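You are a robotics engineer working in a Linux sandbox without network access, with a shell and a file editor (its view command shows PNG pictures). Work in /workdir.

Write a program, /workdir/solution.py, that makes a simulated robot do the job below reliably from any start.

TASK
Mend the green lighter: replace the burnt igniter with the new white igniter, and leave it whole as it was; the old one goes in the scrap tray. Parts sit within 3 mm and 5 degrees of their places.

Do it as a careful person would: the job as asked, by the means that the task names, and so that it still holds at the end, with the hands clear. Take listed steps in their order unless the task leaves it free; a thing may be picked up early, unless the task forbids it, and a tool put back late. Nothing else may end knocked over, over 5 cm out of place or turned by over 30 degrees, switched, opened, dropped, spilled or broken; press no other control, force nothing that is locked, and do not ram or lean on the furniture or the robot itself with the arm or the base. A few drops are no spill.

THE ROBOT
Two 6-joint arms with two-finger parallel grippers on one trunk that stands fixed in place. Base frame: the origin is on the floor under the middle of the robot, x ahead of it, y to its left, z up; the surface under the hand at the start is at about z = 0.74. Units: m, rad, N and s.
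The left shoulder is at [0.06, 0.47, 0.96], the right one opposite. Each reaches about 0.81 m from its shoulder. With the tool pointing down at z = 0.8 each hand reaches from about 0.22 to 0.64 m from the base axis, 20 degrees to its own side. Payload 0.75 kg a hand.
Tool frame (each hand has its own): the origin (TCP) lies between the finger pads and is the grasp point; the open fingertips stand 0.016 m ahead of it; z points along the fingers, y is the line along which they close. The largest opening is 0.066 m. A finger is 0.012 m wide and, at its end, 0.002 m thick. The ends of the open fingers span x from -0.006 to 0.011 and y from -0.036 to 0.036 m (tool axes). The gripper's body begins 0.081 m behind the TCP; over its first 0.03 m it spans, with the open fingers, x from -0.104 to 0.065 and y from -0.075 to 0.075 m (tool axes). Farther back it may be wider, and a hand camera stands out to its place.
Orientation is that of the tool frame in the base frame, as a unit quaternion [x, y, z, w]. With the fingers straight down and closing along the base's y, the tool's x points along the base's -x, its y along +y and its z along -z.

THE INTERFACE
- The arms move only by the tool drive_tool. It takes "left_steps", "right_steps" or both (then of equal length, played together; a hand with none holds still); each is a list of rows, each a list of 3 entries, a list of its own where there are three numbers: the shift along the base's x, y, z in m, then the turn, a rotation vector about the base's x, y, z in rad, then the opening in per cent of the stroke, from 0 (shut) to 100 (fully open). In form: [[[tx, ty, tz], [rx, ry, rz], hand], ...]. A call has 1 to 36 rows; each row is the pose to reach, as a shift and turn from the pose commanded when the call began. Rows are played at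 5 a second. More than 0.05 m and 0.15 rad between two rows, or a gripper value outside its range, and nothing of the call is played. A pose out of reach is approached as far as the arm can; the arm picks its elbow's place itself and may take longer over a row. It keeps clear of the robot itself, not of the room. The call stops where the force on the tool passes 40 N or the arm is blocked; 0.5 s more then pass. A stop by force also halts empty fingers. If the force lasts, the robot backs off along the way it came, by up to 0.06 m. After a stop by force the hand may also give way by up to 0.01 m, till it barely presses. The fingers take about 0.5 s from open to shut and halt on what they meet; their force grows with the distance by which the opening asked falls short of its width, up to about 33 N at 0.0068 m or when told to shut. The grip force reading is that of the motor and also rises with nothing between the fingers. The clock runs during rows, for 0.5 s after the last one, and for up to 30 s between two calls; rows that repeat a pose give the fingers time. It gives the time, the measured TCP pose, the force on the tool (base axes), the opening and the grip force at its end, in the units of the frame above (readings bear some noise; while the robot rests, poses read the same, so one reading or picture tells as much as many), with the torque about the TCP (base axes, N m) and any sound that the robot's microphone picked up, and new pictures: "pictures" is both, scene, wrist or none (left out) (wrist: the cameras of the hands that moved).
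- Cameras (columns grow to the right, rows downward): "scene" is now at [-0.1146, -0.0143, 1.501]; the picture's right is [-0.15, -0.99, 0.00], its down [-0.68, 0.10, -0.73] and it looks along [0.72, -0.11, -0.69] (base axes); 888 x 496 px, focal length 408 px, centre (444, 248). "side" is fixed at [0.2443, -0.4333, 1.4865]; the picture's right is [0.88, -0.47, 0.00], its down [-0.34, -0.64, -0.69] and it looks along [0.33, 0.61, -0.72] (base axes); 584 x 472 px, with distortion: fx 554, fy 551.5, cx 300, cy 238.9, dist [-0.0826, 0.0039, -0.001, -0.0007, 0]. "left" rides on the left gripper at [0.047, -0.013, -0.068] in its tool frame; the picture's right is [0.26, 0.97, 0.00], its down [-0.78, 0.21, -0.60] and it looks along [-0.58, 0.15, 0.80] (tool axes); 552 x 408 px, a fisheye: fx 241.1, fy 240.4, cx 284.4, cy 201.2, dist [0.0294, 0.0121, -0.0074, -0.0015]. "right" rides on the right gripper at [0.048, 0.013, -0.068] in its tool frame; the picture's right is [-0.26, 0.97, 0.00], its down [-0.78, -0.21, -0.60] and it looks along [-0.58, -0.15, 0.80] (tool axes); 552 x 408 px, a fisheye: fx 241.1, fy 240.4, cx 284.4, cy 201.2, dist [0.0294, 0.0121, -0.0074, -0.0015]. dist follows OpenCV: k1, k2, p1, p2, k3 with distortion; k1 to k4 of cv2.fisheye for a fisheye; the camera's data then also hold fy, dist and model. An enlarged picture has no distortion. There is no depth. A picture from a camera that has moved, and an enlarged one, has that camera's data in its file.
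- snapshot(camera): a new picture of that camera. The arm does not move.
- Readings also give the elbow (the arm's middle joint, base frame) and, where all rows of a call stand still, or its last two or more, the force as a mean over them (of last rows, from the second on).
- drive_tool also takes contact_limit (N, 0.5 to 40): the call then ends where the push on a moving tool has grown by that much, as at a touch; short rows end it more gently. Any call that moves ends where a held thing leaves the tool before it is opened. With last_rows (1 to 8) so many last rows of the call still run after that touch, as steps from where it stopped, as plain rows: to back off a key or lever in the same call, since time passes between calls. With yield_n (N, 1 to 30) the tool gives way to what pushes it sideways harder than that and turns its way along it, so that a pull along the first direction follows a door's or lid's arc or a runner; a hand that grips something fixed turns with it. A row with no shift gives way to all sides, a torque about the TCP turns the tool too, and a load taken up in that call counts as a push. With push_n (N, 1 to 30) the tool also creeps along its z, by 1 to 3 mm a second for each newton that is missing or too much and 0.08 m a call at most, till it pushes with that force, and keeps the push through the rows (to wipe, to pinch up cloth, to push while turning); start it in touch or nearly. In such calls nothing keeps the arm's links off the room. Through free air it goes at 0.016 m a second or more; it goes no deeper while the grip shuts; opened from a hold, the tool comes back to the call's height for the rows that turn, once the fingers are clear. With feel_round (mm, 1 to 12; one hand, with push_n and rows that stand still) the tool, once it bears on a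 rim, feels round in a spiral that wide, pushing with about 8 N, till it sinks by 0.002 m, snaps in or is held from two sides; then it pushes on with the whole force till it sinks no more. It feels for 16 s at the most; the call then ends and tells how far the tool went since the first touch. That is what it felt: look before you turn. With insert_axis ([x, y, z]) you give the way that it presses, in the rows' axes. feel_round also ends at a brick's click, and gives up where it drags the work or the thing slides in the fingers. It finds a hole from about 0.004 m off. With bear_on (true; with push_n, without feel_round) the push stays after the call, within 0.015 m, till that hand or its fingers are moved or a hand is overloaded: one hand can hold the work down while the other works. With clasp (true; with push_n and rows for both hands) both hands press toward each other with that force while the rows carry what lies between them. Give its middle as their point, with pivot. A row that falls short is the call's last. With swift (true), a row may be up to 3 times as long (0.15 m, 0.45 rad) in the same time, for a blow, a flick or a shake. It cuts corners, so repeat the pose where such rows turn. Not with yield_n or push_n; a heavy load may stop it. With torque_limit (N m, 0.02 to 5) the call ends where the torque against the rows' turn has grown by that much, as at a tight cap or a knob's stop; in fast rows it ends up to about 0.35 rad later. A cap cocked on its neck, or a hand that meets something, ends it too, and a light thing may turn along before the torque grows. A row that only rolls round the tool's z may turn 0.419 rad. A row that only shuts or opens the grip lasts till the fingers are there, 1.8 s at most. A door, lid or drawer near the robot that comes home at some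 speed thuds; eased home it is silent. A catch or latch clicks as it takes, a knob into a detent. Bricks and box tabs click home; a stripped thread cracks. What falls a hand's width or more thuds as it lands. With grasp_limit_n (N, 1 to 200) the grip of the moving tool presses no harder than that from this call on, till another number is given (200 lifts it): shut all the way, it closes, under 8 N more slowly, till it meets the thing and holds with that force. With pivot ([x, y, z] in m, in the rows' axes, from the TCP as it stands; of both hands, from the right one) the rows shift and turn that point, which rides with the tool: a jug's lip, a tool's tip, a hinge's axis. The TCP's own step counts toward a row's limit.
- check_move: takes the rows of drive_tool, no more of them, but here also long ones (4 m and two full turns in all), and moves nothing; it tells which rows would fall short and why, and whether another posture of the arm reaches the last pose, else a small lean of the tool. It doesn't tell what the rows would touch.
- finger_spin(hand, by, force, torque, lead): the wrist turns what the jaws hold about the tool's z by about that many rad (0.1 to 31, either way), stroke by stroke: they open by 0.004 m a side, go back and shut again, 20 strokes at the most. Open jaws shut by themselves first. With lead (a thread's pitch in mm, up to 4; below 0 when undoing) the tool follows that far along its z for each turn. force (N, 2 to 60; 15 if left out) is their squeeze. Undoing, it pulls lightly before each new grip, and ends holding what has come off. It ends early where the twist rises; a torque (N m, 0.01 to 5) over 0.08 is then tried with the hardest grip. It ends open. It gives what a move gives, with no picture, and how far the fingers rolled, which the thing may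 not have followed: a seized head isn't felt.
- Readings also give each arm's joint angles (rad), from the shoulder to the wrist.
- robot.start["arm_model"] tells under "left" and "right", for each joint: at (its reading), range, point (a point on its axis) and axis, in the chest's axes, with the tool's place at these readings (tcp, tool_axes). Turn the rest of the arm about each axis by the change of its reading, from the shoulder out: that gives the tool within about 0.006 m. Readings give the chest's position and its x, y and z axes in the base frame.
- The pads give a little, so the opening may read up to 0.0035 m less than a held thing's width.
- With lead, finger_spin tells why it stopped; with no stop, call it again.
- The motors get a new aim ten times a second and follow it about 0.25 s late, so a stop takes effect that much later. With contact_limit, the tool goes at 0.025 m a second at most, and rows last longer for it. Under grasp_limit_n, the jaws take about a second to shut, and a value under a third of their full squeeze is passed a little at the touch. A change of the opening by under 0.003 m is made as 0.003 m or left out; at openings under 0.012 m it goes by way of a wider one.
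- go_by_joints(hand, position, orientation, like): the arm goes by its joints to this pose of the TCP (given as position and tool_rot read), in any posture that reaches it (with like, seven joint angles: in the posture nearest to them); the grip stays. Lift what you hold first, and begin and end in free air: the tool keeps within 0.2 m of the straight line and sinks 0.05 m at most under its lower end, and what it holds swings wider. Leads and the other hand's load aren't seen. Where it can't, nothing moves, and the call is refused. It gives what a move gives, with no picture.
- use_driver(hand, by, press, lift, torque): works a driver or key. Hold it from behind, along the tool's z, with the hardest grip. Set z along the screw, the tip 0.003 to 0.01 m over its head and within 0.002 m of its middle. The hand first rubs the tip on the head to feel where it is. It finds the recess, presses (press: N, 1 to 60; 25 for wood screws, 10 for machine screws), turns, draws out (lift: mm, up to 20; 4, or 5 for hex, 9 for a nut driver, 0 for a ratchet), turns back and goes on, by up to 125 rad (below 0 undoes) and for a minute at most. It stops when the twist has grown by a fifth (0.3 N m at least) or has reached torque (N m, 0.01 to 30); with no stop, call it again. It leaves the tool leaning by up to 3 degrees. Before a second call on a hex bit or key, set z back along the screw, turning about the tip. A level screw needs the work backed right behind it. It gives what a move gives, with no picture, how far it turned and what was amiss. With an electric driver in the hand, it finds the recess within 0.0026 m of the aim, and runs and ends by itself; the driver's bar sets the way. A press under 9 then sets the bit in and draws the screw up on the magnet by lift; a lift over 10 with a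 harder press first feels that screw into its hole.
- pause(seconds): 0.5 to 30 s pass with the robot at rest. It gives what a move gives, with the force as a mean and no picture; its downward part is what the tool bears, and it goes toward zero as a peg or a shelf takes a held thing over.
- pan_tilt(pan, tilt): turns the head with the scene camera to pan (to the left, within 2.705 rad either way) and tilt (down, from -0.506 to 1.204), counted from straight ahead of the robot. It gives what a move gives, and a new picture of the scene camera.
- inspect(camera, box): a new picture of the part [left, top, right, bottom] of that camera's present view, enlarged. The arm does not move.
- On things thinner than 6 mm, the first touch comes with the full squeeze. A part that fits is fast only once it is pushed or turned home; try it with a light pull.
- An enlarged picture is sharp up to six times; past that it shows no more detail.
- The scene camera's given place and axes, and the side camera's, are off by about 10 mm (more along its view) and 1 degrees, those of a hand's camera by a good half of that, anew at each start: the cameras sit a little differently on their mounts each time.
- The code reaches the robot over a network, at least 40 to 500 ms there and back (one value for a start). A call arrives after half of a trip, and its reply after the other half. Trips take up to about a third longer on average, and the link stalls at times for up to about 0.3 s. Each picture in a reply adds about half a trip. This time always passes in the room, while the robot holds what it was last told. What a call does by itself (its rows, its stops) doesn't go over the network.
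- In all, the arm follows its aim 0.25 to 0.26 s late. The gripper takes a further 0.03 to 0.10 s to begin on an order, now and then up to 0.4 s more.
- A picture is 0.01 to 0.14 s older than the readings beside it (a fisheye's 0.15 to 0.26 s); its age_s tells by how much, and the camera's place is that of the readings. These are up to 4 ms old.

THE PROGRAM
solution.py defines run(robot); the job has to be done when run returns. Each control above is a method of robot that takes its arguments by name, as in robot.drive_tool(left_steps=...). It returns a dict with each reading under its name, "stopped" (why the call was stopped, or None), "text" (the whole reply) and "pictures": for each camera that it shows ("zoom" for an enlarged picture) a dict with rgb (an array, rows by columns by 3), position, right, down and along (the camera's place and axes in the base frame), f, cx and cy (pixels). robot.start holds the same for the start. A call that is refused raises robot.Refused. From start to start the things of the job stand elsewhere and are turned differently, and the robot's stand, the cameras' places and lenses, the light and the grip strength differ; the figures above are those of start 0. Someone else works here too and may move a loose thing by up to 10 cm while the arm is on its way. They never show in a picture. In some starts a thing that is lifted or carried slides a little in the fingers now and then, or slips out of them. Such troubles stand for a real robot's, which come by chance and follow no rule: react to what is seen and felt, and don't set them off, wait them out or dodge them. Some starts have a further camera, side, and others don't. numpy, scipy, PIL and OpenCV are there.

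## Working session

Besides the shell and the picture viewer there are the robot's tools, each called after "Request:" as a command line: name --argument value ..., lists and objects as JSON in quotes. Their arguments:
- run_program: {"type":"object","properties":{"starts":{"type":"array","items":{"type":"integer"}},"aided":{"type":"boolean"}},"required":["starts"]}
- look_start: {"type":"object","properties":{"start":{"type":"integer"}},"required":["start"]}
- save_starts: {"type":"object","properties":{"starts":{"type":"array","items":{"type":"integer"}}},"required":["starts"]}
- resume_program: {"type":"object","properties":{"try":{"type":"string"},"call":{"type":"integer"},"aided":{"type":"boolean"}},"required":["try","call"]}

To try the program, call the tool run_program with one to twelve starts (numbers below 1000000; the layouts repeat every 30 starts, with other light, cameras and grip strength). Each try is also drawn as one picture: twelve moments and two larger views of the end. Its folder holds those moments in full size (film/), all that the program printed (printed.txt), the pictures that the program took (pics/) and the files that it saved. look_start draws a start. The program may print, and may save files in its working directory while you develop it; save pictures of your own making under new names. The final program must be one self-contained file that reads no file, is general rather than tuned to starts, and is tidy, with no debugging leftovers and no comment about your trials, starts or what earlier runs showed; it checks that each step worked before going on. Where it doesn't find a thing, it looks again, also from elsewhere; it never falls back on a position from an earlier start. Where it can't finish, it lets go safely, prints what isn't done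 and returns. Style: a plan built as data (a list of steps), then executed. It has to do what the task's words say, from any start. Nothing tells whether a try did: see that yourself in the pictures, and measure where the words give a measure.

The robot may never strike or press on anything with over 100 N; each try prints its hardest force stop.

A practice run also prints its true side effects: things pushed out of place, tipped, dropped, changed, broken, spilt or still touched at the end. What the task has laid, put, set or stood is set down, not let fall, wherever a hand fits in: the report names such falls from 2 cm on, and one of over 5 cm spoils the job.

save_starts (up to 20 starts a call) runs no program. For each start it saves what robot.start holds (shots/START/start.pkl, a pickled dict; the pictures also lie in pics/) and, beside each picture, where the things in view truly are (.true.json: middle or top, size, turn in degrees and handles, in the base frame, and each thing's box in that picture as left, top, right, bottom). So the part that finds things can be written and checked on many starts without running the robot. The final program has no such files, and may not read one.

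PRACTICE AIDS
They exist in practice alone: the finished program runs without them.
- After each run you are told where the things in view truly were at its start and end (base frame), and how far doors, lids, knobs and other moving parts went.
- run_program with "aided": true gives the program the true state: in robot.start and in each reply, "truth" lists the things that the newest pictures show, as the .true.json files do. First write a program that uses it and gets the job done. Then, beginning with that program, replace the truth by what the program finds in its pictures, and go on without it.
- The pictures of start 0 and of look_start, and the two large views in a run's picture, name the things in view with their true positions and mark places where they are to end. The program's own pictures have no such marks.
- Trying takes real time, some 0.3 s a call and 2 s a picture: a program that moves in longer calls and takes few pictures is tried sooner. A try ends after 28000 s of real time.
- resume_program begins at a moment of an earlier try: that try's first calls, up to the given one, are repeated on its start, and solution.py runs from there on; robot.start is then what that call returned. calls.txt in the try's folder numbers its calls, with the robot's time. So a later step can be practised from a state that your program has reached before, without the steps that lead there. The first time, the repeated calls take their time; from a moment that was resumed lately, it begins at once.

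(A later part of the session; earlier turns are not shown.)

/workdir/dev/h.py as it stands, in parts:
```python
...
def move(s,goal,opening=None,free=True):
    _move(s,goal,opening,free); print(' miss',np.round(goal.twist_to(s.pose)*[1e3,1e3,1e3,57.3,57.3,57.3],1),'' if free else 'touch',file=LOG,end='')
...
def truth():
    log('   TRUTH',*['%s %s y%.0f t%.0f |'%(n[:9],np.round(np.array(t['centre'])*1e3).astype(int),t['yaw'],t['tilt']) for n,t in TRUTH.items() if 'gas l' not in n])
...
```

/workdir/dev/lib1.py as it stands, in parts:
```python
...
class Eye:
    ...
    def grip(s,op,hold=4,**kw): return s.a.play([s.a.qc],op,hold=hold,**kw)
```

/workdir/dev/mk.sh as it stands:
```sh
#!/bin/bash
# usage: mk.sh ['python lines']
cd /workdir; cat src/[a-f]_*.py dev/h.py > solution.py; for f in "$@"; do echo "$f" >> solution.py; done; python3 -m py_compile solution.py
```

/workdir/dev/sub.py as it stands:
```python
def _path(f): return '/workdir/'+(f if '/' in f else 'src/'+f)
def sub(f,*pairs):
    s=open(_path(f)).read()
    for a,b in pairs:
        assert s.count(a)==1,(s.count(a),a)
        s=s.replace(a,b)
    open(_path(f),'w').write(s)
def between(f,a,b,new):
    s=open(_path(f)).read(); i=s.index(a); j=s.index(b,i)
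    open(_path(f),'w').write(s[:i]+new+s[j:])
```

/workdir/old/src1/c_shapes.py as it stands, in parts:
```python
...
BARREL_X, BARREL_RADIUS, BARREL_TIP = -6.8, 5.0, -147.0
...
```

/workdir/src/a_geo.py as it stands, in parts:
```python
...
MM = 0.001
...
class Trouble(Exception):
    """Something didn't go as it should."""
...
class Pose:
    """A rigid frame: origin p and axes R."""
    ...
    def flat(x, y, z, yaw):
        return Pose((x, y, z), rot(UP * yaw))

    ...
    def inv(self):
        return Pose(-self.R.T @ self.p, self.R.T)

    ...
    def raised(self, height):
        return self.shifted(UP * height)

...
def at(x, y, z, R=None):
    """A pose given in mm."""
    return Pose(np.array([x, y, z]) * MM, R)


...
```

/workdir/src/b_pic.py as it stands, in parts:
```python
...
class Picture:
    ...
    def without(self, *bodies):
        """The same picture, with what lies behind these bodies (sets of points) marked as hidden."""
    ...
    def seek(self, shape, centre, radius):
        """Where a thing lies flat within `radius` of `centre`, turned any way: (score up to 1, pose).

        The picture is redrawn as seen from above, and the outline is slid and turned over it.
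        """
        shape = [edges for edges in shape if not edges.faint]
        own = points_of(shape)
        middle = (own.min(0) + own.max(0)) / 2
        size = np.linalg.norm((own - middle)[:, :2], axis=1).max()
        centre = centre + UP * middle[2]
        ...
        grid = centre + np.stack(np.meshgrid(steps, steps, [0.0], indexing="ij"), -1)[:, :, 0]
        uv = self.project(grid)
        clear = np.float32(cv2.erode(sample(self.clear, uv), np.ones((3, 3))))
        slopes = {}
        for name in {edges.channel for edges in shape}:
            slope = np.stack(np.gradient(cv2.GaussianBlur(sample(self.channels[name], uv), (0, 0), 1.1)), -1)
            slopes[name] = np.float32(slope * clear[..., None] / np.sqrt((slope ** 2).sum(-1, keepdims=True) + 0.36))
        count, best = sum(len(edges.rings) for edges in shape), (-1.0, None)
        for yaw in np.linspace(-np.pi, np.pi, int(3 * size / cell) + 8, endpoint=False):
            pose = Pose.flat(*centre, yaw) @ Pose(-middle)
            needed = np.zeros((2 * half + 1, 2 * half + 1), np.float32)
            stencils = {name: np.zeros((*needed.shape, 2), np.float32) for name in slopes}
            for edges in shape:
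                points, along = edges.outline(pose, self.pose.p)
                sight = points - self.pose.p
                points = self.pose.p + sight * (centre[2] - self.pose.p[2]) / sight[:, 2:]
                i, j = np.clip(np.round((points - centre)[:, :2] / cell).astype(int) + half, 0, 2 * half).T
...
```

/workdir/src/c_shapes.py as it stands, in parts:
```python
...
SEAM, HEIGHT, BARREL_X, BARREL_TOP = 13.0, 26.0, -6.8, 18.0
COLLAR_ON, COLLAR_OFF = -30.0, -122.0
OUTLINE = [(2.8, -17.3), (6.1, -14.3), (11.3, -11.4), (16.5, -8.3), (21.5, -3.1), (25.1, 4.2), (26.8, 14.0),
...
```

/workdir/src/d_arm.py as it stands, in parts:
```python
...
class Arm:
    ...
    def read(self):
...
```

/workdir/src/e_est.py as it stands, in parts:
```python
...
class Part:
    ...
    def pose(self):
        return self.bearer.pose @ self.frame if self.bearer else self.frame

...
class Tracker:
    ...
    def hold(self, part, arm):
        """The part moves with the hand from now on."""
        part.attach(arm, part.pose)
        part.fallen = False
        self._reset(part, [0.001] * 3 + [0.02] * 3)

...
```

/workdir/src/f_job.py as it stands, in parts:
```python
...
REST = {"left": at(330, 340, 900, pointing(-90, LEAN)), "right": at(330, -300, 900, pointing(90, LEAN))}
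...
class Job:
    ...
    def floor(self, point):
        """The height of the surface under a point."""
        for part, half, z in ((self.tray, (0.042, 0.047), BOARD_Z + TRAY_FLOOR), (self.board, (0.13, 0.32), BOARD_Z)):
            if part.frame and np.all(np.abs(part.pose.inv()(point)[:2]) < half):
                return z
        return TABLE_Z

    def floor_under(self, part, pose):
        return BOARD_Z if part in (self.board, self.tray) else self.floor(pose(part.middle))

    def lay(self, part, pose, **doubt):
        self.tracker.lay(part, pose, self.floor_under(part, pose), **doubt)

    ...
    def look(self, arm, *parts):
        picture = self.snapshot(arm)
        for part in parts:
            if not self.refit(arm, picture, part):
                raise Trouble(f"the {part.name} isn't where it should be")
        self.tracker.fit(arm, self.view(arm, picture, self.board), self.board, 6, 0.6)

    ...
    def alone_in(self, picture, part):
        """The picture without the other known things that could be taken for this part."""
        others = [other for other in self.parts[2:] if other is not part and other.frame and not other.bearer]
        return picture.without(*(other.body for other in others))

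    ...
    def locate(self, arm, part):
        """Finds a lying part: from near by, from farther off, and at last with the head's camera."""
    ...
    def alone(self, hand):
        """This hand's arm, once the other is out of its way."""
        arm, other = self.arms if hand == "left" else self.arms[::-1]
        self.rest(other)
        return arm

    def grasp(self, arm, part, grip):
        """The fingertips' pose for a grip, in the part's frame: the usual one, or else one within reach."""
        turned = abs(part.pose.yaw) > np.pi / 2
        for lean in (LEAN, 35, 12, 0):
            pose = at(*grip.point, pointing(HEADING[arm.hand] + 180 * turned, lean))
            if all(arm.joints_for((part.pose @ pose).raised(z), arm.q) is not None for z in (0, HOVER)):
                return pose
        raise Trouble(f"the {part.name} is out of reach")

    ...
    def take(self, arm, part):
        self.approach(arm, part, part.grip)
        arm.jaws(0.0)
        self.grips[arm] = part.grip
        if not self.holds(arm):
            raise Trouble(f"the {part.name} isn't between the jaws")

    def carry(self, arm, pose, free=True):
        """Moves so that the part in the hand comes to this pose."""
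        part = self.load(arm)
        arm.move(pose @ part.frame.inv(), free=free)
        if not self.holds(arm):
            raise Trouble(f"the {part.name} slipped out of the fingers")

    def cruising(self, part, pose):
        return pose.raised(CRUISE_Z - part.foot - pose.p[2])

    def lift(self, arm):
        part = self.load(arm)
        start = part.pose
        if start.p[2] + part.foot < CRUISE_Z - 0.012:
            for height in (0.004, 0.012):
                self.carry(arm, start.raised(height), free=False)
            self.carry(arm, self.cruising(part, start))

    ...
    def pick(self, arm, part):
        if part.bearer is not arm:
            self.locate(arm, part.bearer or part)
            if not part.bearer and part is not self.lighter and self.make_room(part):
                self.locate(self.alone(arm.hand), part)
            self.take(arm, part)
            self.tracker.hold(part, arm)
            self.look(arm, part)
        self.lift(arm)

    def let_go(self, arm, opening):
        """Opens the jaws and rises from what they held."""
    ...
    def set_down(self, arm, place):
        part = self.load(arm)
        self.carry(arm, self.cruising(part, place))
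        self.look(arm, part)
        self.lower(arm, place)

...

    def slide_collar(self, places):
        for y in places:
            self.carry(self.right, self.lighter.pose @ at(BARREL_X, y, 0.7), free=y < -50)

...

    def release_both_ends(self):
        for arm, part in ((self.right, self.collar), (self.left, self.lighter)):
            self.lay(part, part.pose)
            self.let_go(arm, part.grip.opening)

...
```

View /tmp/m.png

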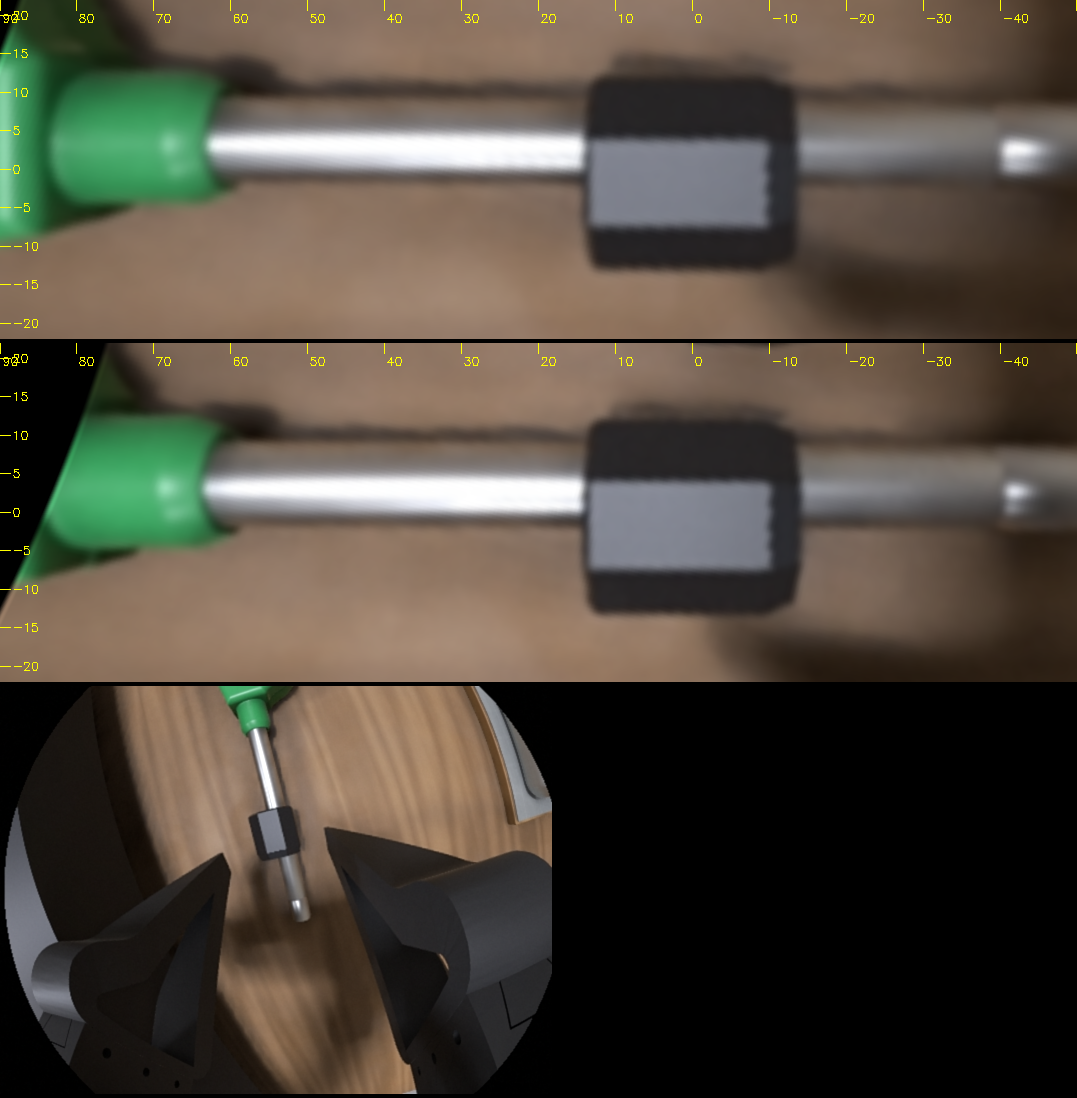

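```bash
cd /workdir && python3 - <<'E'
exec(open('dev/sub.py').read())
sub('b_pic.py',
("turned any way: (score up to 1, pose)","turned up to 90 degrees: (score up to 1, pose)"),
("np.linspace(-np.pi, np.pi, int(3 * size / cell) + 8, endpoint=False)","np.linspace(-np.pi / 2, np.pi / 2, int(1.5 * size / cell) + 5)"))
sub('c_shapes.py',("COLLAR_ON, COLLAR_OFF = -30.0, -122.0","COLLAR_ON, COLLAR_OFF, BARREL_TIP = -30.0, -122.0, -150.0"))
sub('f_job.py',
("""        turned = abs(part.pose.yaw) > np.pi / 2
""",""),
("HEADING[arm.hand] + 180 * turned","HEADING[arm.hand]"),
("""        return picture.without(*(other.body for other in others))""","""        return picture if part is self.collar else picture.without(*(other.body for other in others))"""))
between('f_job.py','    def slide_collar(','    def release_both_ends(','''    def on_barrel(self, y):
        return self.lighter.pose @ at(BARREL_X, y, 0.7)

    def slide_collar(self, places):
        for y in places:
            self.carry(self.right, self.on_barrel(y), free=y < -50)

    def collar_y(self):
        """How far along the lighter the collar sits, in mm."""
        return self.lighter.pose.inv()(self.collar.pose.p)[1] / MM

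    def thread_collar(self):
        """Finds the loose collar, and slips it over the barrel's tip again if it has come off."""
        arm, collar, y = self.alone("right"), self.collar, BARREL_TIP - 25
        for _ in range(3):
            self.locate(arm, self.lighter)
            self.locate(arm, collar)
            if np.linalg.norm(collar.pose.p - self.on_barrel(max(self.collar_y(), BARREL_TIP)).p) < 7 * MM:
                return
            self.pick(arm, collar)
            self.carry(arm, self.cruising(collar, self.on_barrel(y)))
            self.look(arm, collar)
            self.carry(arm, self.on_barrel(y).raised(0.01))
            self.slide_collar([y, y + 15, y + 30, COLLAR_OFF])
            self.lay(collar, collar.pose)
            self.let_go(arm, collar.grip.opening)
        raise Trouble("the collar doesn't go over the barrel")

    def hold_by_both_ends(self):
        left, right = self.arms
        if not self.collar.bearer:
            self.thread_collar()
        self.locate(self.alone("left"), self.lighter)
        self.take(left, self.lighter)
        right.move(self.lighter.pose @ at(BARREL_X, -35, 65, REST["right"].R))
        self.look(right, self.lighter)
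        self.take(right, self.collar)
        self.tracker.hold(self.lighter, left)
        self.tracker.hold(self.collar, right)
        self.look(left, self.lighter)

''')
E
cat >> dev/h.py <<'E'
def shove(job,hand,name,dx,dy,yaw=0):
    """test: lay a part elsewhere without the program knowing"""
    arm,part=job.alone(hand),getattr(job,name); before=part.pose
    if name=='collar':
        job.locate(arm,job.lighter); job.locate(arm,part); job.take(arm,part); job.tracker.hold(part,arm); job.slide_collar([-140,-160,-180]); job.lift(arm)
    else: job.pick(arm,part)
    goal=Pose.flat(before.p[0]+dx*MM,before.p[1]+dy*MM,0,np.radians(yaw)); job.set_down(arm,goal); job.lay(part,before); truth()
E
bash dev/mk.sh "RESUME=('059_start12',10)" "def PATCH(j): j.link.last=None; shove(j,'right','collar',-50,40,15)" && echo ok
```

```text
ok
```

Request:
resume_program --try "059_start12" --call 303 --aided true

```text
start 12: the program ran to its end; ended at 522 s after 155 calls; force stops 0; side effects: none; picture: runs/064_start12/film.png
truly, at the start (base frame, m): white igniter middle [0.485, 0.284, 0.757], turned -90.0 degrees; red trigger middle [0.575, 0.171, 0.764], turned -90.0 degrees; green case cover middle [0.572, 0.202, 0.771], turned -90.0 degrees; nose collar middle [0.565, 0.116, 0.764], turned 88.0 degrees; scrap tray top [0.485, -0.135, 0.755], turned -90.0 degrees; scrap tray middle [0.485, -0.135, 0.762], turned -90.0 degrees; gas lighter board middle [0.555, 0.12, 0.745], turned -90.0 degrees; green lighter middle [0.572, 0.146, 0.76], turned -90.0 degrees
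truly, at the end (base frame, m): white igniter middle [0.577, 0.21, 0.766], turned -90.0 degrees; red trigger middle [0.574, 0.172, 0.764], turned -90.0 degrees; green case cover middle [0.571, 0.202, 0.771], turned -90.0 degrees; nose collar middle [0.564, 0.116, 0.764], turned -180.0 degrees; burnt igniter middle [0.491, -0.131, 0.761], turned -90.0 degrees; scrap tray top [0.485, -0.135, 0.755], turned -90.0 degrees; scrap tray middle [0.485, -0.135, 0.762], turned -90.0 degrees; green lighter middle [0.571, 0.146, 0.76], turned -90.0 degrees; gas lighter board middle [0.555, 0.12, 0.745], turned -90.0 degrees
MENDED
10@332 f18 11@424 12@457 cpu 5
```

```bash
cd /workdir && grep -v "board r" runs/064_start12/log.txt | cut -c1-190 | awk '/=== 10/{c++} c>=1' | head -130 | grep -v "r4 ok"; grep TRUTH runs/064_start12/log.txt | grep -o "nose coll[^|]*"
```

```text
=== 10 push the collar home (call 332)
  #333 t388 R n7 tip[375.2 -19.5 848.0] F[-9 -10 -1] w65.9  e[-6 13 -1 38 -13 -35] miss [-2.1 -0.1 -5.0 -0.6 0.8 1.3] 
    seek lighter 0.98 [375.8 -48.6 740.0][0.0 0.0 -1.3]
  #335 t391 R n9 tip[373.4 -196.2 849.4] F[9 5 -2] w65.9  e[-15 -16 21 58 -15 -66] miss [3.8 1.8 6.4 0.1 -0.9 -0.5] 
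    seek collar 0.79 [320.7 -124.6 740.0][0.0 0.0 12.9]
    fit[15] #336 R collar r4 NO 0.65 n56 chi0 d[0.0 0.0 0.0 -0.0 -0.0 0.0] tipd[0.0 0.0 0.0] 
    fit[16] #336 R collar r11 ok 0.65 n56 chi0 d[1.0 0.4 -0.5 -0.0 -0.0 0.3] tipd[-0.0 -0.0 0.4] [321.6 -124.2 740.0][0.0 0.0 13.2]
  #337 t394 R n4 tip[319.4 -162.4 844.5] F[8 7 -1] w65.9  e[-10 -1 4 64 -9 -69] miss [-2.3 -3.2 1.5 -0.1 -0.2 -0.4] 
    seek collar 0.93 [320.8 -124.2 740.0][0.0 0.0 12.9]
  #339 t396 R n4 tip[319.5 -124.6 792.5] F[-8 -7 3] w41.0  e[-7 27 -11 48 1 -59] miss [-0.8 -1.0 -5.5 0.0 0.4 -0.2] 
  #341 t397 R n2 tip[320.8 -122.1 774.7] F[-4 -4 4] w41.0  e[-11 29 -10 56 0 -68] miss [0.9 1.0 0.7 -0.1 -0.4 -0.0] 
  #343 t398 R n2 tip[319.4 -125.6 762.6] F[2 2 4] w41.0  e[-14 38 -6 59 2 -67] miss [-0.6 -2.0 1.6 -0.1 -0.3 0.1] 
  #344 t399 R n2 tip[318.4 -125.2 750.2] F[-6 -4 4] w41.0  e[-14 34 -17 60 -4 -74] miss [-1.6 -1.5 -1.7 -0.3 0.5 -0.2] 
  #345 t400 R n2 tip[320.0 -124.8 747.2] F[-5 -5 4] w41.0  e[-11 33 -16 59 -5 -72] miss [0.1 -1.2 -0.7 -0.1 0.3 -0.2] 
  #347 t402 R n5 tip[321.1 -124.8 747.2] F[-5 -6 4] w23.4  e[-11 33 -14 63 -2 -74]
  #349 t403 R n2 tip[321.5 -124.5 751.7] F[0 1 -7] w23.4  e[-11 -5 -14 53 3 -62] miss [0.5 0.3 0.5 0.1 -0.1 0.1] touch
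  #350 t404 R n2 tip[321.9 -124.5 759.3] F[-1 0 -7] w23.4  e[-11 -7 -13 56 3 -67] miss [0.9 0.3 0.1 0.0 -0.1 -0.0] touch
  #351 t406 R n3 tip[322.3 -123.8 790.6] F[-1 -1 -6] w23.4  e[-11 -13 -10 53 4 -64] miss [1.2 1.0 -1.5 0.0 -0.0 -0.0] 
  #352 t407 R n6 tip[360.7 -223.9 795.4] F[8 5 -5] w23.4  e[-18 -1 0 66 3 -77] miss [1.1 0.9 3.3 -0.0 -0.7 0.1] 
  #354 t409 R n3 tip[356.7 -224.9 758.8] F[2 1 3] w23.4  e[-23 47 -11 69 7 -93] miss [-3.0 -0.2 0.7 -0.2 0.2 -0.5] 
  #355 t410 R n2 tip[358.7 -227.6 746.5] F[-9 -4 8] w23.4  e[-16 44 -27 59 7 -77] miss [-1.0 -2.9 -1.6 -0.0 0.1 -0.1] 
  #356 t411 R n2 tip[359.0 -211.8 746.5] F[-7 -5 5] w23.4  e[-10 42 -27 62 6 -79] miss [-1.3 -2.1 -1.6 -0.3 0.3 -0.1] 
  #357 t412 R n2 tip[360.6 -194.4 746.9] F[-7 -5 4] w23.4  e[-11 38 -22 61 4 -72] miss [-0.4 0.4 -1.2 -0.1 0.0 0.5] 
  #358 t413 R n2 tip[361.3 -170.1 747.4] F[-6 -4 4] w23.4  e[-18 37 -18 81 4 -102] miss [-0.8 1.7 -0.8 -0.4 0.2 -0.1] 
  #359 t415 R n5 tip[362.6 -169.3 747.5] F[-3 -3 4] w41.3  e[-19 37 -16 77 10 -97]
  #360 t416 R n2 tip[364.3 -169.4 759.4] F[-2 0 -6] w41.3  e[-13 -6 -15 66 7 -72] miss [1.8 -0.2 -0.1 0.3 -0.3 0.6] touch
  #361 t417 R n3 tip[366.5 -167.9 795.4] F[0 -1 -7] w41.3  e[-14 -4 -11 76 7 -89] miss [3.9 1.4 2.4 0.4 -0.5 0.3] 
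  #362 t419 R n8 tip[373.4 -20.5 844.4] F[-9 -11 0] w65.9  e[-8 18 -12 39 -9 -42] miss [-4.0 -0.7 -8.6 0.0 1.6 1.5] 
    seek lighter 0.98 [373.1 -49.0 740.0][0.0 0.0 -3.8]
  #364 t422 R n9 tip[366.0 -201.5 849.4] F[9 6 -4] w65.9  e[-14 -14 13 50 -13 -59] miss [4.7 2.4 6.4 0.4 -0.9 -0.3] 
    seek collar 0.91 [363.7 -168.9 740.0][0.0 0.0 -2.6]
  #366 t425 R n6 tip[332.8 -297.4 904.1] F[9 4 -3] w65.9  e[-18 -6 16 39 1 -54] miss [2.8 2.6 4.1 0.5 -1.2 0.1] 
  #367 t428 L n13 tip[376.9 58.3 836.8] F[-6 7 1] w65.9  e[-6 -1 5 35 -16 -33] miss [-0.3 8.1 -16.2 1.8 1.5 -0.3] 
    seek lighter 0.99 [372.9 -52.7 740.0][0.0 0.0 -3.8]
  #369 t430 L n4 tip[374.5 1.5 797.3] F[-6 8 3] w65.9  e[-5 7 -7 39 -20 -35] miss [-1.3 2.8 0.3 0.2 0.2 0.1] 
  #371 t431 L n2 tip[374.7 -1.1 772.5] F[-4 5 4] w65.9  e[-8 8 -10 42 -13 -43] miss [-1.3 0.4 -0.5 0.1 -0.1 0.1] 
  #373 t432 L n2 tip[376.3 -0.0 759.6] F[-5 7 3] w65.9  e[-11 10 -13 41 -12 -44] miss [0.3 1.7 -0.4 0.1 0.0 0.3] 
  #374 t433 L n2 tip[376.4 -1.1 750.3] F[-5 7 2] w65.9  e[-7 9 -13 45 -8 -52] miss [0.4 0.6 -0.7 0.1 -0.1 0.4] 
  #375 t434 L n2 tip[377.7 -1.6 745.9] F[-7 8 3] w65.9  e[-9 4 -5 41 -8 -41] miss [1.7 0.1 -1.2 -0.1 -0.1 -0.1] 
  #377 t435 L n2 tip[377.2 0.1 756.9] F[5 -5 -5] w65.9  e[-3 -40 11 47 -16 -45] miss [1.1 1.8 -3.1 0.5 0.2 -0.0] 
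  #378 t436 L n2 tip[375.3 -1.1 752.8] F[1 -1 4] w65.9  e[-5 8 4 50 -20 -50] miss [-0.8 0.6 1.8 0.2 0.0 -0.1] 
  #379 t437 L n2 tip[376.5 -2.1 747.2] F[-6 6 4] w65.9  e[-11 5 -8 45 -13 -48] miss [0.5 -0.4 0.2 -0.1 -0.0 0.2] 
  #381 t439 L n5 tip[377.6 -2.4 747.2] F[-3 4 4] w49.1  e[-10 4 -7 45 -10 -45]
  #382 t442 R n11 tip[359.7 -95.0 794.9] F[-5 -6 2] w65.9  e[-15 24 -9 65 -13 -74] miss [-5.6 -7.0 -10.1 -1.8 1.1 -0.1] 
  #384 t444 R n4 tip[366.4 -169.6 801.7] F[8 6 -5] w41.0  e[-16 -9 7 77 -9 -88] miss [3.6 -0.6 3.8 0.1 -0.6 -0.4] 
  #386 t445 R n3 tip[362.0 -170.4 772.7] F[2 1 4] w41.0  e[-12 32 2 80 -1 -92] miss [-0.1 -1.3 -1.3 -0.3 -0.2 -0.2] 
  #388 t446 R n2 tip[362.7 -170.5 761.2] F[2 2 5] w41.0  e[-16 34 -2 79 0 -86] miss [0.6 -1.0 0.2 -0.0 -0.3 0.0] 
  #389 t447 R n2 tip[360.4 -171.3 750.2] F[-6 -4 4] w41.0  e[-13 32 -14 90 -1 -102] miss [-1.7 -1.8 -1.8 -0.5 0.3 -0.2] 
  #390 t448 R n2 tip[362.5 -169.9 748.3] F[-5 -3 5] w41.0  e[-15 35 -16 72 1 -85] miss [0.3 -0.4 0.4 0.2 -0.1 -0.3] 
  #392 t450 R n5 tip[363.4 -169.8 748.5] F[-3 -2 3] w23.4  e[-15 35 -16 72 5 -87]
  #394 t452 R n3 tip[365.8 -137.8 747.8] F[-4 -7 8] w23.4  e[-2 31 -14 73 -1 -74] miss [1.7 -3.4 -1.6 -0.2 0.0 -0.0] 
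  #395 t453 R n3 tip[364.2 -109.4 748.2] F[-8 -6 3] w23.4  e[-6 28 -8 95 -6 -100] miss [-1.6 0.1 -1.2 -0.5 0.5 0.1] 
  #396 t454 R n2 tip[364.7 -100.4 748.2] F[-6 -6 4] w23.4  e[-7 23 -6 84 -11 -90] miss [-1.7 2.1 -1.2 0.2 0.4 0.1] touch
  #397 t455 R n2 tip[366.2 -94.4 748.6] F[-4 -5 4] w23.4  e[-9 24 -6 89 -9 -97] miss [-0.5 2.2 -0.8 0.1 -0.0 0.0] touch
  #398 t456 R n2 tip[366.2 -91.1 749.0] F[-7 -7 3] w23.4  e[-9 29 -13 96 3 -106] miss [-0.8 0.5 -0.4 -0.1 -0.1 -0.2] touch
  #399 t457 R n2 tip[366.2 -85.9 749.0] F[-7 -7 4] w23.4  e[-11 28 -11 93 4 -104] miss [-1.2 1.7 -0.4 0.0 -0.2 -0.1] touch
  #400 t458 L n2 tip[378.9 -3.3 748.4] F[-2 8 -4] w48.8  e[4 -28 -6 53 -13 -47]
  #401 t459 R n2 tip[365.8 -85.6 749.8] F[1 -8 -3] w23.4  e[5 -7 -8 98 -10 -95]
  #402 t460 L n2 tip[379.5 -2.9 748.6] F[2 5 -5] w48.8  e[10 -35 -7 53 -13 -38]
  #403 t461 R n2 tip[366.0 -85.2 750.4] F[1 -8 -3] w23.4  e[8 -14 -9 98 -10 -102]
  #404 t462 L n2 tip[379.8 -2.6 748.9] F[2 7 -6] w48.8  e[15 -39 -7 56 -15 -38]
  #405 t463 R n2 tip[366.0 -84.3 751.2] F[3 -8 -4] w23.4  e[11 -17 -10 94 -10 -92]
  #406 t464 L n2 tip[379.9 -2.2 749.0] F[5 6 -5] w48.8  e[19 -40 -9 59 -15 -40]
  #407 t465 R n2 tip[366.0 -84.4 751.5] F[2 -10 -4] w23.4  e[15 -17 -12 93 -10 -92]
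  #408 t466 L n2 tip[379.8 -2.1 749.9] F[-2 16 -5] w48.8  e[24 -40 -9 63 -20 -43]
  #409 t467 R n2 tip[365.9 -84.1 751.9] F[3 -9 -4] w23.4  e[19 -18 -13 93 -11 -90]
  #410 t468 L n2 tip[379.9 -2.1 750.3] F[4 10 -4] w48.8  e[28 -41 -8 66 -23 -45]
  #411 t469 R n2 tip[365.7 -83.9 752.2] F[0 -15 -4] w23.4  e[22 -19 -15 94 -11 -92]
  #412 t470 L n2 tip[379.9 -2.1 750.7] F[3 15 -4] w48.8  e[33 -41 -10 66 -23 -45]
  #413 t471 R n2 tip[365.3 -84.3 752.3] F[-3 -19 -4] w23.4  e[24 -19 -15 104 -14 -102]
  #414 t472 L n2 tip[379.4 -2.4 750.8] F[4 14 -4] w48.8  e[36 -42 -11 72 -23 -51]
  #415 t473 R n2 tip[365.1 -83.8 752.8] F[0 -18 -2] w23.8 heard: snap e[27 -20 -16 106 -15 -108]
  #416 t474 L n2 tip[379.0 -0.9 749.6] F[0 3 7] w48.8  e[-4 -9 -2 47 -20 -23]
  #417 t475 R n2 tip[366.3 -81.9 754.0] F[3 -1 -1] w23.8  e[-3 7 -3 91 -10 -101]
  #418 t477 R n5 tip[365.3 -80.2 754.5] F[3 2 -1] w40.6  e[-6 8 -4 79 -7 -83]
  #419 t478 R n2 tip[366.1 -77.8 767.1] F[6 8 -6] w40.6  e[-5 -14 -4 69 4 -67] miss [0.8 2.4 0.6 0.7 -0.4 0.4] touch
  #420 t479 R n3 tip[364.8 -78.0 790.3] F[-1 -1 -6] w40.6  e[-5 -23 -6 69 -1 -72] miss [-0.6 2.2 -2.7 0.4 0.2 0.4] 
  #421 t480 L n2 tip[381.3 -2.1 750.0] F[4 -4 -1] w48.8  e[-6 -16 -1 39 -8 -32]
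  #422 t483 L n5 tip[381.8 -1.5 749.8] F[-3 4 0] w65.9  e[-7 -16 0 47 -8 -37]
  #423 t484 L n2 tip[381.9 -1.6 758.4] F[2 -2 -4] w65.9  e[-6 -42 -1 35 -7 -34] miss [0.0 -0.0 -3.3 -0.1 0.1 -0.1] touch
  #424 t485 L n3 tip[384.2 -3.7 794.6] F[4 -4 -4] w65.9  e[-3 -40 6 42 -17 -38] miss [2.4 -2.2 1.6 -0.3 -0.2 -0.3] 
   TRUTH white ign [391 13 755] y-94 t0 | red trigg [384 -25 753] y-94 t0 | green cas [384 5 760] y-95 t0 | nose coll [370 -80 753] y175 t90 | scrap tra [485 -135 762] y-90 t0 | green lig [3
   force 18
=== 11 put the lighter back (call 424)
  #425 t488 R n12 tip[331.7 -291.2 915.8] F[8 5 -3] w40.6  e[-18 9 21 42 -18 -67] miss [1.7 8.8 15.8 2.1 -1.6 0.6] 
  #426 t490 L n5 tip[382.5 42.3 853.7] F[7 -8 -4] w65.9  e[-12 -43 21 37 -16 -41] miss [0.5 -3.0 0.7 -0.3 0.1 0.1] 
    seek lighter 0.98 [379.6 -52.1 740.0][0.0 0.0 -3.8]
  #428 t492 L n4 tip[380.3 -1.8 796.2] F[-6 8 3] w65.9  e[-8 -1 -1 40 -9 -43] miss [-1.0 -0.5 -0.8 -0.1 -0.3 -0.1] 
  #430 t493 L n2 tip[383.8 -0.7 774.0] F[-3 3 3] w65.9  e[-8 1 -2 33 -9 -35] miss [2.5 1.3 1.0 -0.3 -0.0 0.2] 
  #432 t494 L n2 tip[379.4 -1.1 759.1] F[-6 7 3] w65.9  e[-3 -2 1 38 -20 -36] miss [-1.8 0.7 -0.9 0.3 0.3 -0.4] 
  #433 t495 L n2 tip[381.8 -1.5 752.4] F[-3 2 4] w65.9  e[-8 1 3 41 -18 -39] miss [0.6 0.3 1.4 0.1 -0.1 -0.1] 
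  #434 t496 L n2 tip[382.4 -2.8 751.0] F[1 0 2] w65.9  e[-4 7 2 46 -15 -45] miss [1.1 -1.1 4.0 -0.1 -0.4 0.1] 
  #436 t497 L n2 tip[379.7 0.3 756.3] F[2 -2 -6] w65.9  e[-8 -44 14 42 -21 -40] miss [-1.5 2.3 -3.7 0.6 0.5 -0.1] 
  #437 t498 L n2 tip[378.8 -3.3 749.8] F[0 0 3] w65.9  e[-8 -1 13 47 -15 -48] miss [-2.4 -1.3 -1.2 0.1 -0.0 -0.1] 
  #438 t499 L n2 tip[384.0 -1.4 746.7] F[-4 6 3] w65.9  e[-9 -3 3 42 -16 -42] miss [2.7 0.6 -0.3 -0.1 -0.1 0.2] 
  #440 t501 L n2 tip[382.5 -2.0 758.5] F[8 -8 -5] w65.9  e[-4 -45 17 42 -10 -42] miss [1.2 -0.2 -1.5 -0.0 -0.1 0.2] 
  #441 t502 L n2 tip[380.1 -1.3 749.6] F[0 1 4] w65.9  e[-5 -4 14 43 -18 -49] miss [-1.3 0.5 -1.4 0.2 0.3 0.2] 
  #442 t503 L n2 tip[382.6 -2.7 747.9] F[-3 5 3] w65.9  e[-10 -2 4 42 -13 -40] miss [1.3 -0.9 0.9 -0.2 -0.3 -0.2] 
  #444 t505 L n5 tip[383.6 -2.6 748.1] F[-6 7 2] w49.1  e[-8 -3 6 40 -14 -40]
  #446 t506 L n2 tip[382.8 -1.9 749.1] F[0 0 -7] w49.1  e[-8 -49 7 40 -16 -39] miss [-0.9 0.7 -3.0 0.3 0.3 -0.1] touch
  #447 t507 L n2 tip[383.7 -2.1 758.0] F[7 -8 -6] w49.1  e[-8 -45 12 40 -6 -39] miss [0.1 0.5 -2.1 0.0 -0.1 0.1] touch
  #448 t508 L n3 tip[384.8 -3.3 791.7] F[1 -1 -6] w49.1  e[-7 -49 10 41 -15 -40] miss [1.2 -0.7 -0.9 0.0 0.0 -0.0] 
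  #449 t511 L n12 tip[570.9 195.8 793.0] F[-14 4 1] w49.1  e[-5 1 -9 30 -1 -20] miss [0.5 1.7 0.3 -0.4 -0.6 -0.4] 
nose coll [322 -121 752] y-165 t90 
nose coll [370 -80 753] y175 t90 
nose coll [564 116 764] y-180 t90 
nose coll [564 116 764] y-180 t90 
```

```bash
cd /workdir && python3 - <<'E'
exec(open('dev/sub.py').read())
sub('f_job.py',
("""        self.look(arm, part)
        if self.floor_under(part, part.pose) != self.floor(self.tray.pose.p):""","""        self.look(arm, part)
        self.locate(arm, self.tray)
        if self.floor_under(part, part.pose) != self.floor(self.tray.pose.p):"""))
E
bash dev/mk.sh && rm -rf old/src_065 && cp -r src old/src_065 && echo ok
```

```text
ok
```

Request:
run_program --starts '[18,19,30,31,32,33]' --aided true

```text
start 18: the program ran to its end; ended at 464 s after 405 calls; force stops 0; side effects: none; picture: runs/065_start18/film.png
truly, at the start (base frame, m): white igniter middle [0.485, 0.285, 0.757], turned -90.0 degrees; red trigger middle [0.574, 0.172, 0.764], turned -90.0 degrees; green case cover middle [0.572, 0.202, 0.771], turned -90.0 degrees; nose collar middle [0.565, 0.116, 0.764], turned 88.0 degrees; scrap tray top [0.485, -0.135, 0.755], turned -90.0 degrees; scrap tray middle [0.485, -0.135, 0.762], turned -90.0 degrees; gas lighter board middle [0.555, 0.12, 0.745], turned -90.0 degrees; green lighter middle [0.572, 0.146, 0.76], turned -90.0 degrees
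truly, at the end (base frame, m): white igniter middle [0.58, 0.21, 0.766], turned -90.0 degrees; red trigger middle [0.577, 0.172, 0.764], turned -90.0 degrees; green case cover middle [0.574, 0.202, 0.771], turned -90.0 degrees; nose collar middle [0.566, 0.116, 0.764], turned 180.0 degrees; burnt igniter middle [0.49, -0.13, 0.761], turned -90.0 degrees; scrap tray top [0.485, -0.135, 0.755], turned -90.0 degrees; scrap tray middle [0.485, -0.135, 0.762], turned -90.0 degrees; green lighter middle [0.574, 0.146, 0.76], turned -90.0 degrees; gas lighter board middle [0.555, 0.12, 0.745], turned -90.0 degrees
MENDED
0@0 1@12 2@40 f18 3@94 f8 4@131 5@142 6@167 7@194 8@229 9@260 f8 10@320 f16 11@378 12@404 cpu 22

start 19: the program ran to its end; ended at 608 s after 457 calls; force stops 0; side effects: none; picture: runs/065_start19/film.png
truly, at the start (base frame, m): white igniter middle [0.485, 0.284, 0.757], turned -90.0 degrees; red trigger middle [0.575, 0.171, 0.764], turned -90.0 degrees; green case cover middle [0.572, 0.202, 0.771], turned -90.0 degrees; nose collar middle [0.565, 0.116, 0.764], turned 88.0 degrees; scrap tray top [0.485, -0.135, 0.755], turned -90.0 degrees; scrap tray middle [0.485, -0.135, 0.762], turned -90.0 degrees; gas lighter board middle [0.555, 0.12, 0.745], turned -90.0 degrees; green lighter middle [0.572, 0.146, 0.76], turned -90.0 degrees
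truly, at the end (base frame, m): white igniter middle [0.579, 0.207, 0.766], turned -91.0 degrees; red trigger middle [0.575, 0.17, 0.764], turned -91.0 degrees; green case cover middle [0.573, 0.2, 0.771], turned -91.0 degrees; nose collar middle [0.565, 0.114, 0.764], turned 178.0 degrees; burnt igniter middle [0.489, -0.129, 0.761], turned -90.0 degrees; scrap tray top [0.485, -0.135, 0.755], turned -90.0 degrees; scrap tray middle [0.485, -0.135, 0.762], turned -90.0 degrees; green lighter middle [0.572, 0.144, 0.76], turned -91.0 degrees; gas lighter board middle [0.555, 0.12, 0.745], turned -90.0 degrees
TROUBLE 7 call 196 the new igniter isn't where it should be
MENDED
0@0 1@12 2@36 f12 3@80 f12 4@117 5@131 6@156 7@191 8@242 9@317 f14 10@375 f10 11@427 12@456 cpu 24

start 30: the program ran to its end; ended at 415 s after 371 calls; force stops 0; side effects: none; picture: runs/065_start30/film.png
truly, at the start (base frame, m): white igniter middle [0.485, 0.285, 0.757], turned -90.0 degrees; red trigger middle [0.574, 0.172, 0.764], turned -90.0 degrees; green case cover middle [0.572, 0.202, 0.771], turned -90.0 degrees; nose collar middle [0.565, 0.116, 0.764], turned 88.0 degrees; scrap tray top [0.485, -0.135, 0.755], turned -90.0 degrees; scrap tray middle [0.485, -0.135, 0.762], turned -90.0 degrees; gas lighter board middle [0.555, 0.12, 0.745], turned -90.0 degrees; green lighter middle [0.572, 0.146, 0.76], turned -90.0 degrees
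truly, at the end (base frame, m): white igniter middle [0.58, 0.209, 0.766], turned -91.0 degrees; red trigger middle [0.576, 0.17, 0.764], turned -90.0 degrees; green case cover middle [0.574, 0.2, 0.771], turned -90.0 degrees; nose collar middle [0.566, 0.114, 0.764], turned 179.0 degrees; burnt igniter middle [0.485, -0.134, 0.761], turned -90.0 degrees; scrap tray top [0.485, -0.135, 0.755], turned -90.0 degrees; scrap tray middle [0.485, -0.135, 0.762], turned -90.0 degrees; green lighter middle [0.573, 0.144, 0.76], turned -90.0 degrees; gas lighter board middle [0.555, 0.12, 0.745], turned -90.0 degrees
MENDED
0@0 1@12 2@36 f14 3@82 f6 4@113 5@124 6@149 7@176 8@207 9@244 f10 10@286 f18 11@345 12@370 cpu 21

start 31: the program ran to its end; ended at 500 s after 381 calls; force stops 0; side effects: none; picture: runs/065_start31/film.png
truly, at the start (base frame, m): white igniter middle [0.485, 0.285, 0.757], turned -90.0 degrees; red trigger middle [0.574, 0.172, 0.764], turned -90.0 degrees; green case cover middle [0.572, 0.202, 0.771], turned -90.0 degrees; nose collar middle [0.565, 0.116, 0.764], turned 88.0 degrees; scrap tray top [0.485, -0.135, 0.755], turned -90.0 degrees; scrap tray middle [0.485, -0.135, 0.762], turned -90.0 degrees; gas lighter board middle [0.555, 0.12, 0.745], turned -90.0 degrees; green lighter middle [0.572, 0.146, 0.76], turned -90.0 degrees
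truly, at the end (base frame, m): white igniter middle [0.578, 0.211, 0.766], turned -91.0 degrees; red trigger middle [0.574, 0.173, 0.764], turned -91.0 degrees; green case cover middle [0.572, 0.204, 0.771], turned -91.0 degrees; nose collar middle [0.564, 0.118, 0.764], turned 179.0 degrees; burnt igniter middle [0.489, -0.134, 0.761], turned -90.0 degrees; scrap tray top [0.485, -0.135, 0.755], turned -90.0 degrees; scrap tray middle [0.485, -0.135, 0.762], turned -90.0 degrees; green lighter middle [0.571, 0.148, 0.76], turned -91.0 degrees; gas lighter board middle [0.555, 0.12, 0.745], turned -90.0 degrees
MENDED
0@0 1@12 2@40 f20 3@92 f6 4@123 5@134 6@159 7@190 8@219 9@252 f8 10@295 f18 11@355 12@380 cpu 21

start 32: the program ran to its end; ended at 570 s after 479 calls; force stops 0; side effects: gl shell was pushed out of place; picture: runs/065_start32/film.png
truly, at the start (base frame, m): white igniter middle [0.485, 0.285, 0.757], turned -90.0 degrees; green case cover middle [0.572, 0.202, 0.771], turned -90.0 degrees; nose collar middle [0.565, 0.116, 0.764], turned 88.0 degrees; scrap tray top [0.485, -0.135, 0.755], turned -90.0 degrees; scrap tray middle [0.485, -0.135, 0.762], turned -90.0 degrees; gas lighter board middle [0.555, 0.12, 0.745], turned -90.0 degrees; green lighter middle [0.572, 0.146, 0.76], turned -90.0 degrees
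truly, at the end (base frame, m): white igniter middle [0.376, 0.027, 0.755], turned -91.0 degrees; red trigger middle [0.372, -0.011, 0.753], turned -90.0 degrees; green case cover middle [0.37, 0.019, 0.76], turned -91.0 degrees; nose collar middle [0.362, -0.069, 0.753], turned 180.0 degrees; burnt igniter middle [0.49, -0.129, 0.761], turned -89.0 degrees; scrap tray top [0.485, -0.135, 0.755], turned -90.0 degrees; scrap tray middle [0.485, -0.135, 0.762], turned -90.0 degrees; green lighter middle [0.37, -0.037, 0.749], turned -90.0 degrees; gas lighter board middle [0.555, 0.12, 0.745], turned -90.0 degrees
TROUBLE 10 call 347 the collar doesn't snap on
TROUBLE 10 call 370 the collar isn't where it should be
TROUBLE 10 call 394 the collar isn't where it should be
TROUBLE 10 call 424 the collar isn't where it should be
TROUBLE 10 call 450 the collar isn't where it should be
TROUBLE 10 call 474 the collar isn't where it should be
NOT DONE 10
0@0 1@12 2@36 f18 3@86 f10 4@121 5@132 6@157 7@184 8@215 9@246 f12 10@291 f14 cpu 32

start 33: the program ran to its end; ended at 472 s after 453 calls; force stops 1, the hardest at 40 N; side effects: none; picture: runs/065_start33/film.png
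truly, at the start (base frame, m): white igniter middle [0.485, 0.284, 0.757], turned -90.0 degrees; green case cover middle [0.572, 0.202, 0.771], turned -90.0 degrees; nose collar middle [0.565, 0.116, 0.764], turned 88.0 degrees; scrap tray top [0.485, -0.135, 0.755], turned -90.0 degrees; scrap tray middle [0.485, -0.135, 0.762], turned -90.0 degrees; green lighter middle [0.572, 0.146, 0.76], turned -90.0 degrees; gas lighter board middle [0.555, 0.12, 0.745], turned -90.0 degrees
truly, at the end (base frame, m): white igniter middle [0.579, 0.209, 0.766], turned -90.0 degrees; red trigger middle [0.575, 0.171, 0.764], turned -91.0 degrees; green case cover middle [0.573, 0.201, 0.771], turned -91.0 degrees; nose collar middle [0.565, 0.115, 0.764], turned 179.0 degrees; burnt igniter middle [0.488, -0.134, 0.761], turned -90.0 degrees; scrap tray top [0.485, -0.135, 0.755], turned -90.0 degrees; scrap tray middle [0.485, -0.135, 0.762], turned -90.0 degrees; green lighter middle [0.572, 0.145, 0.76], turned -91.0 degrees; gas lighter board middle [0.555, 0.12, 0.745], turned -90.0 degrees
TROUBLE 11 call 425 a move was stopped: stopped in row 3 (left hand): the held thing left the tool; the commanded pose is now the measured one
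MENDED
0@0 1@12 2@36 f22 3@102 f6 4@142 5@153 6@178 7@209 8@240 9@294 f12 10@337 f18 11@397 12@452 cpu 23
```

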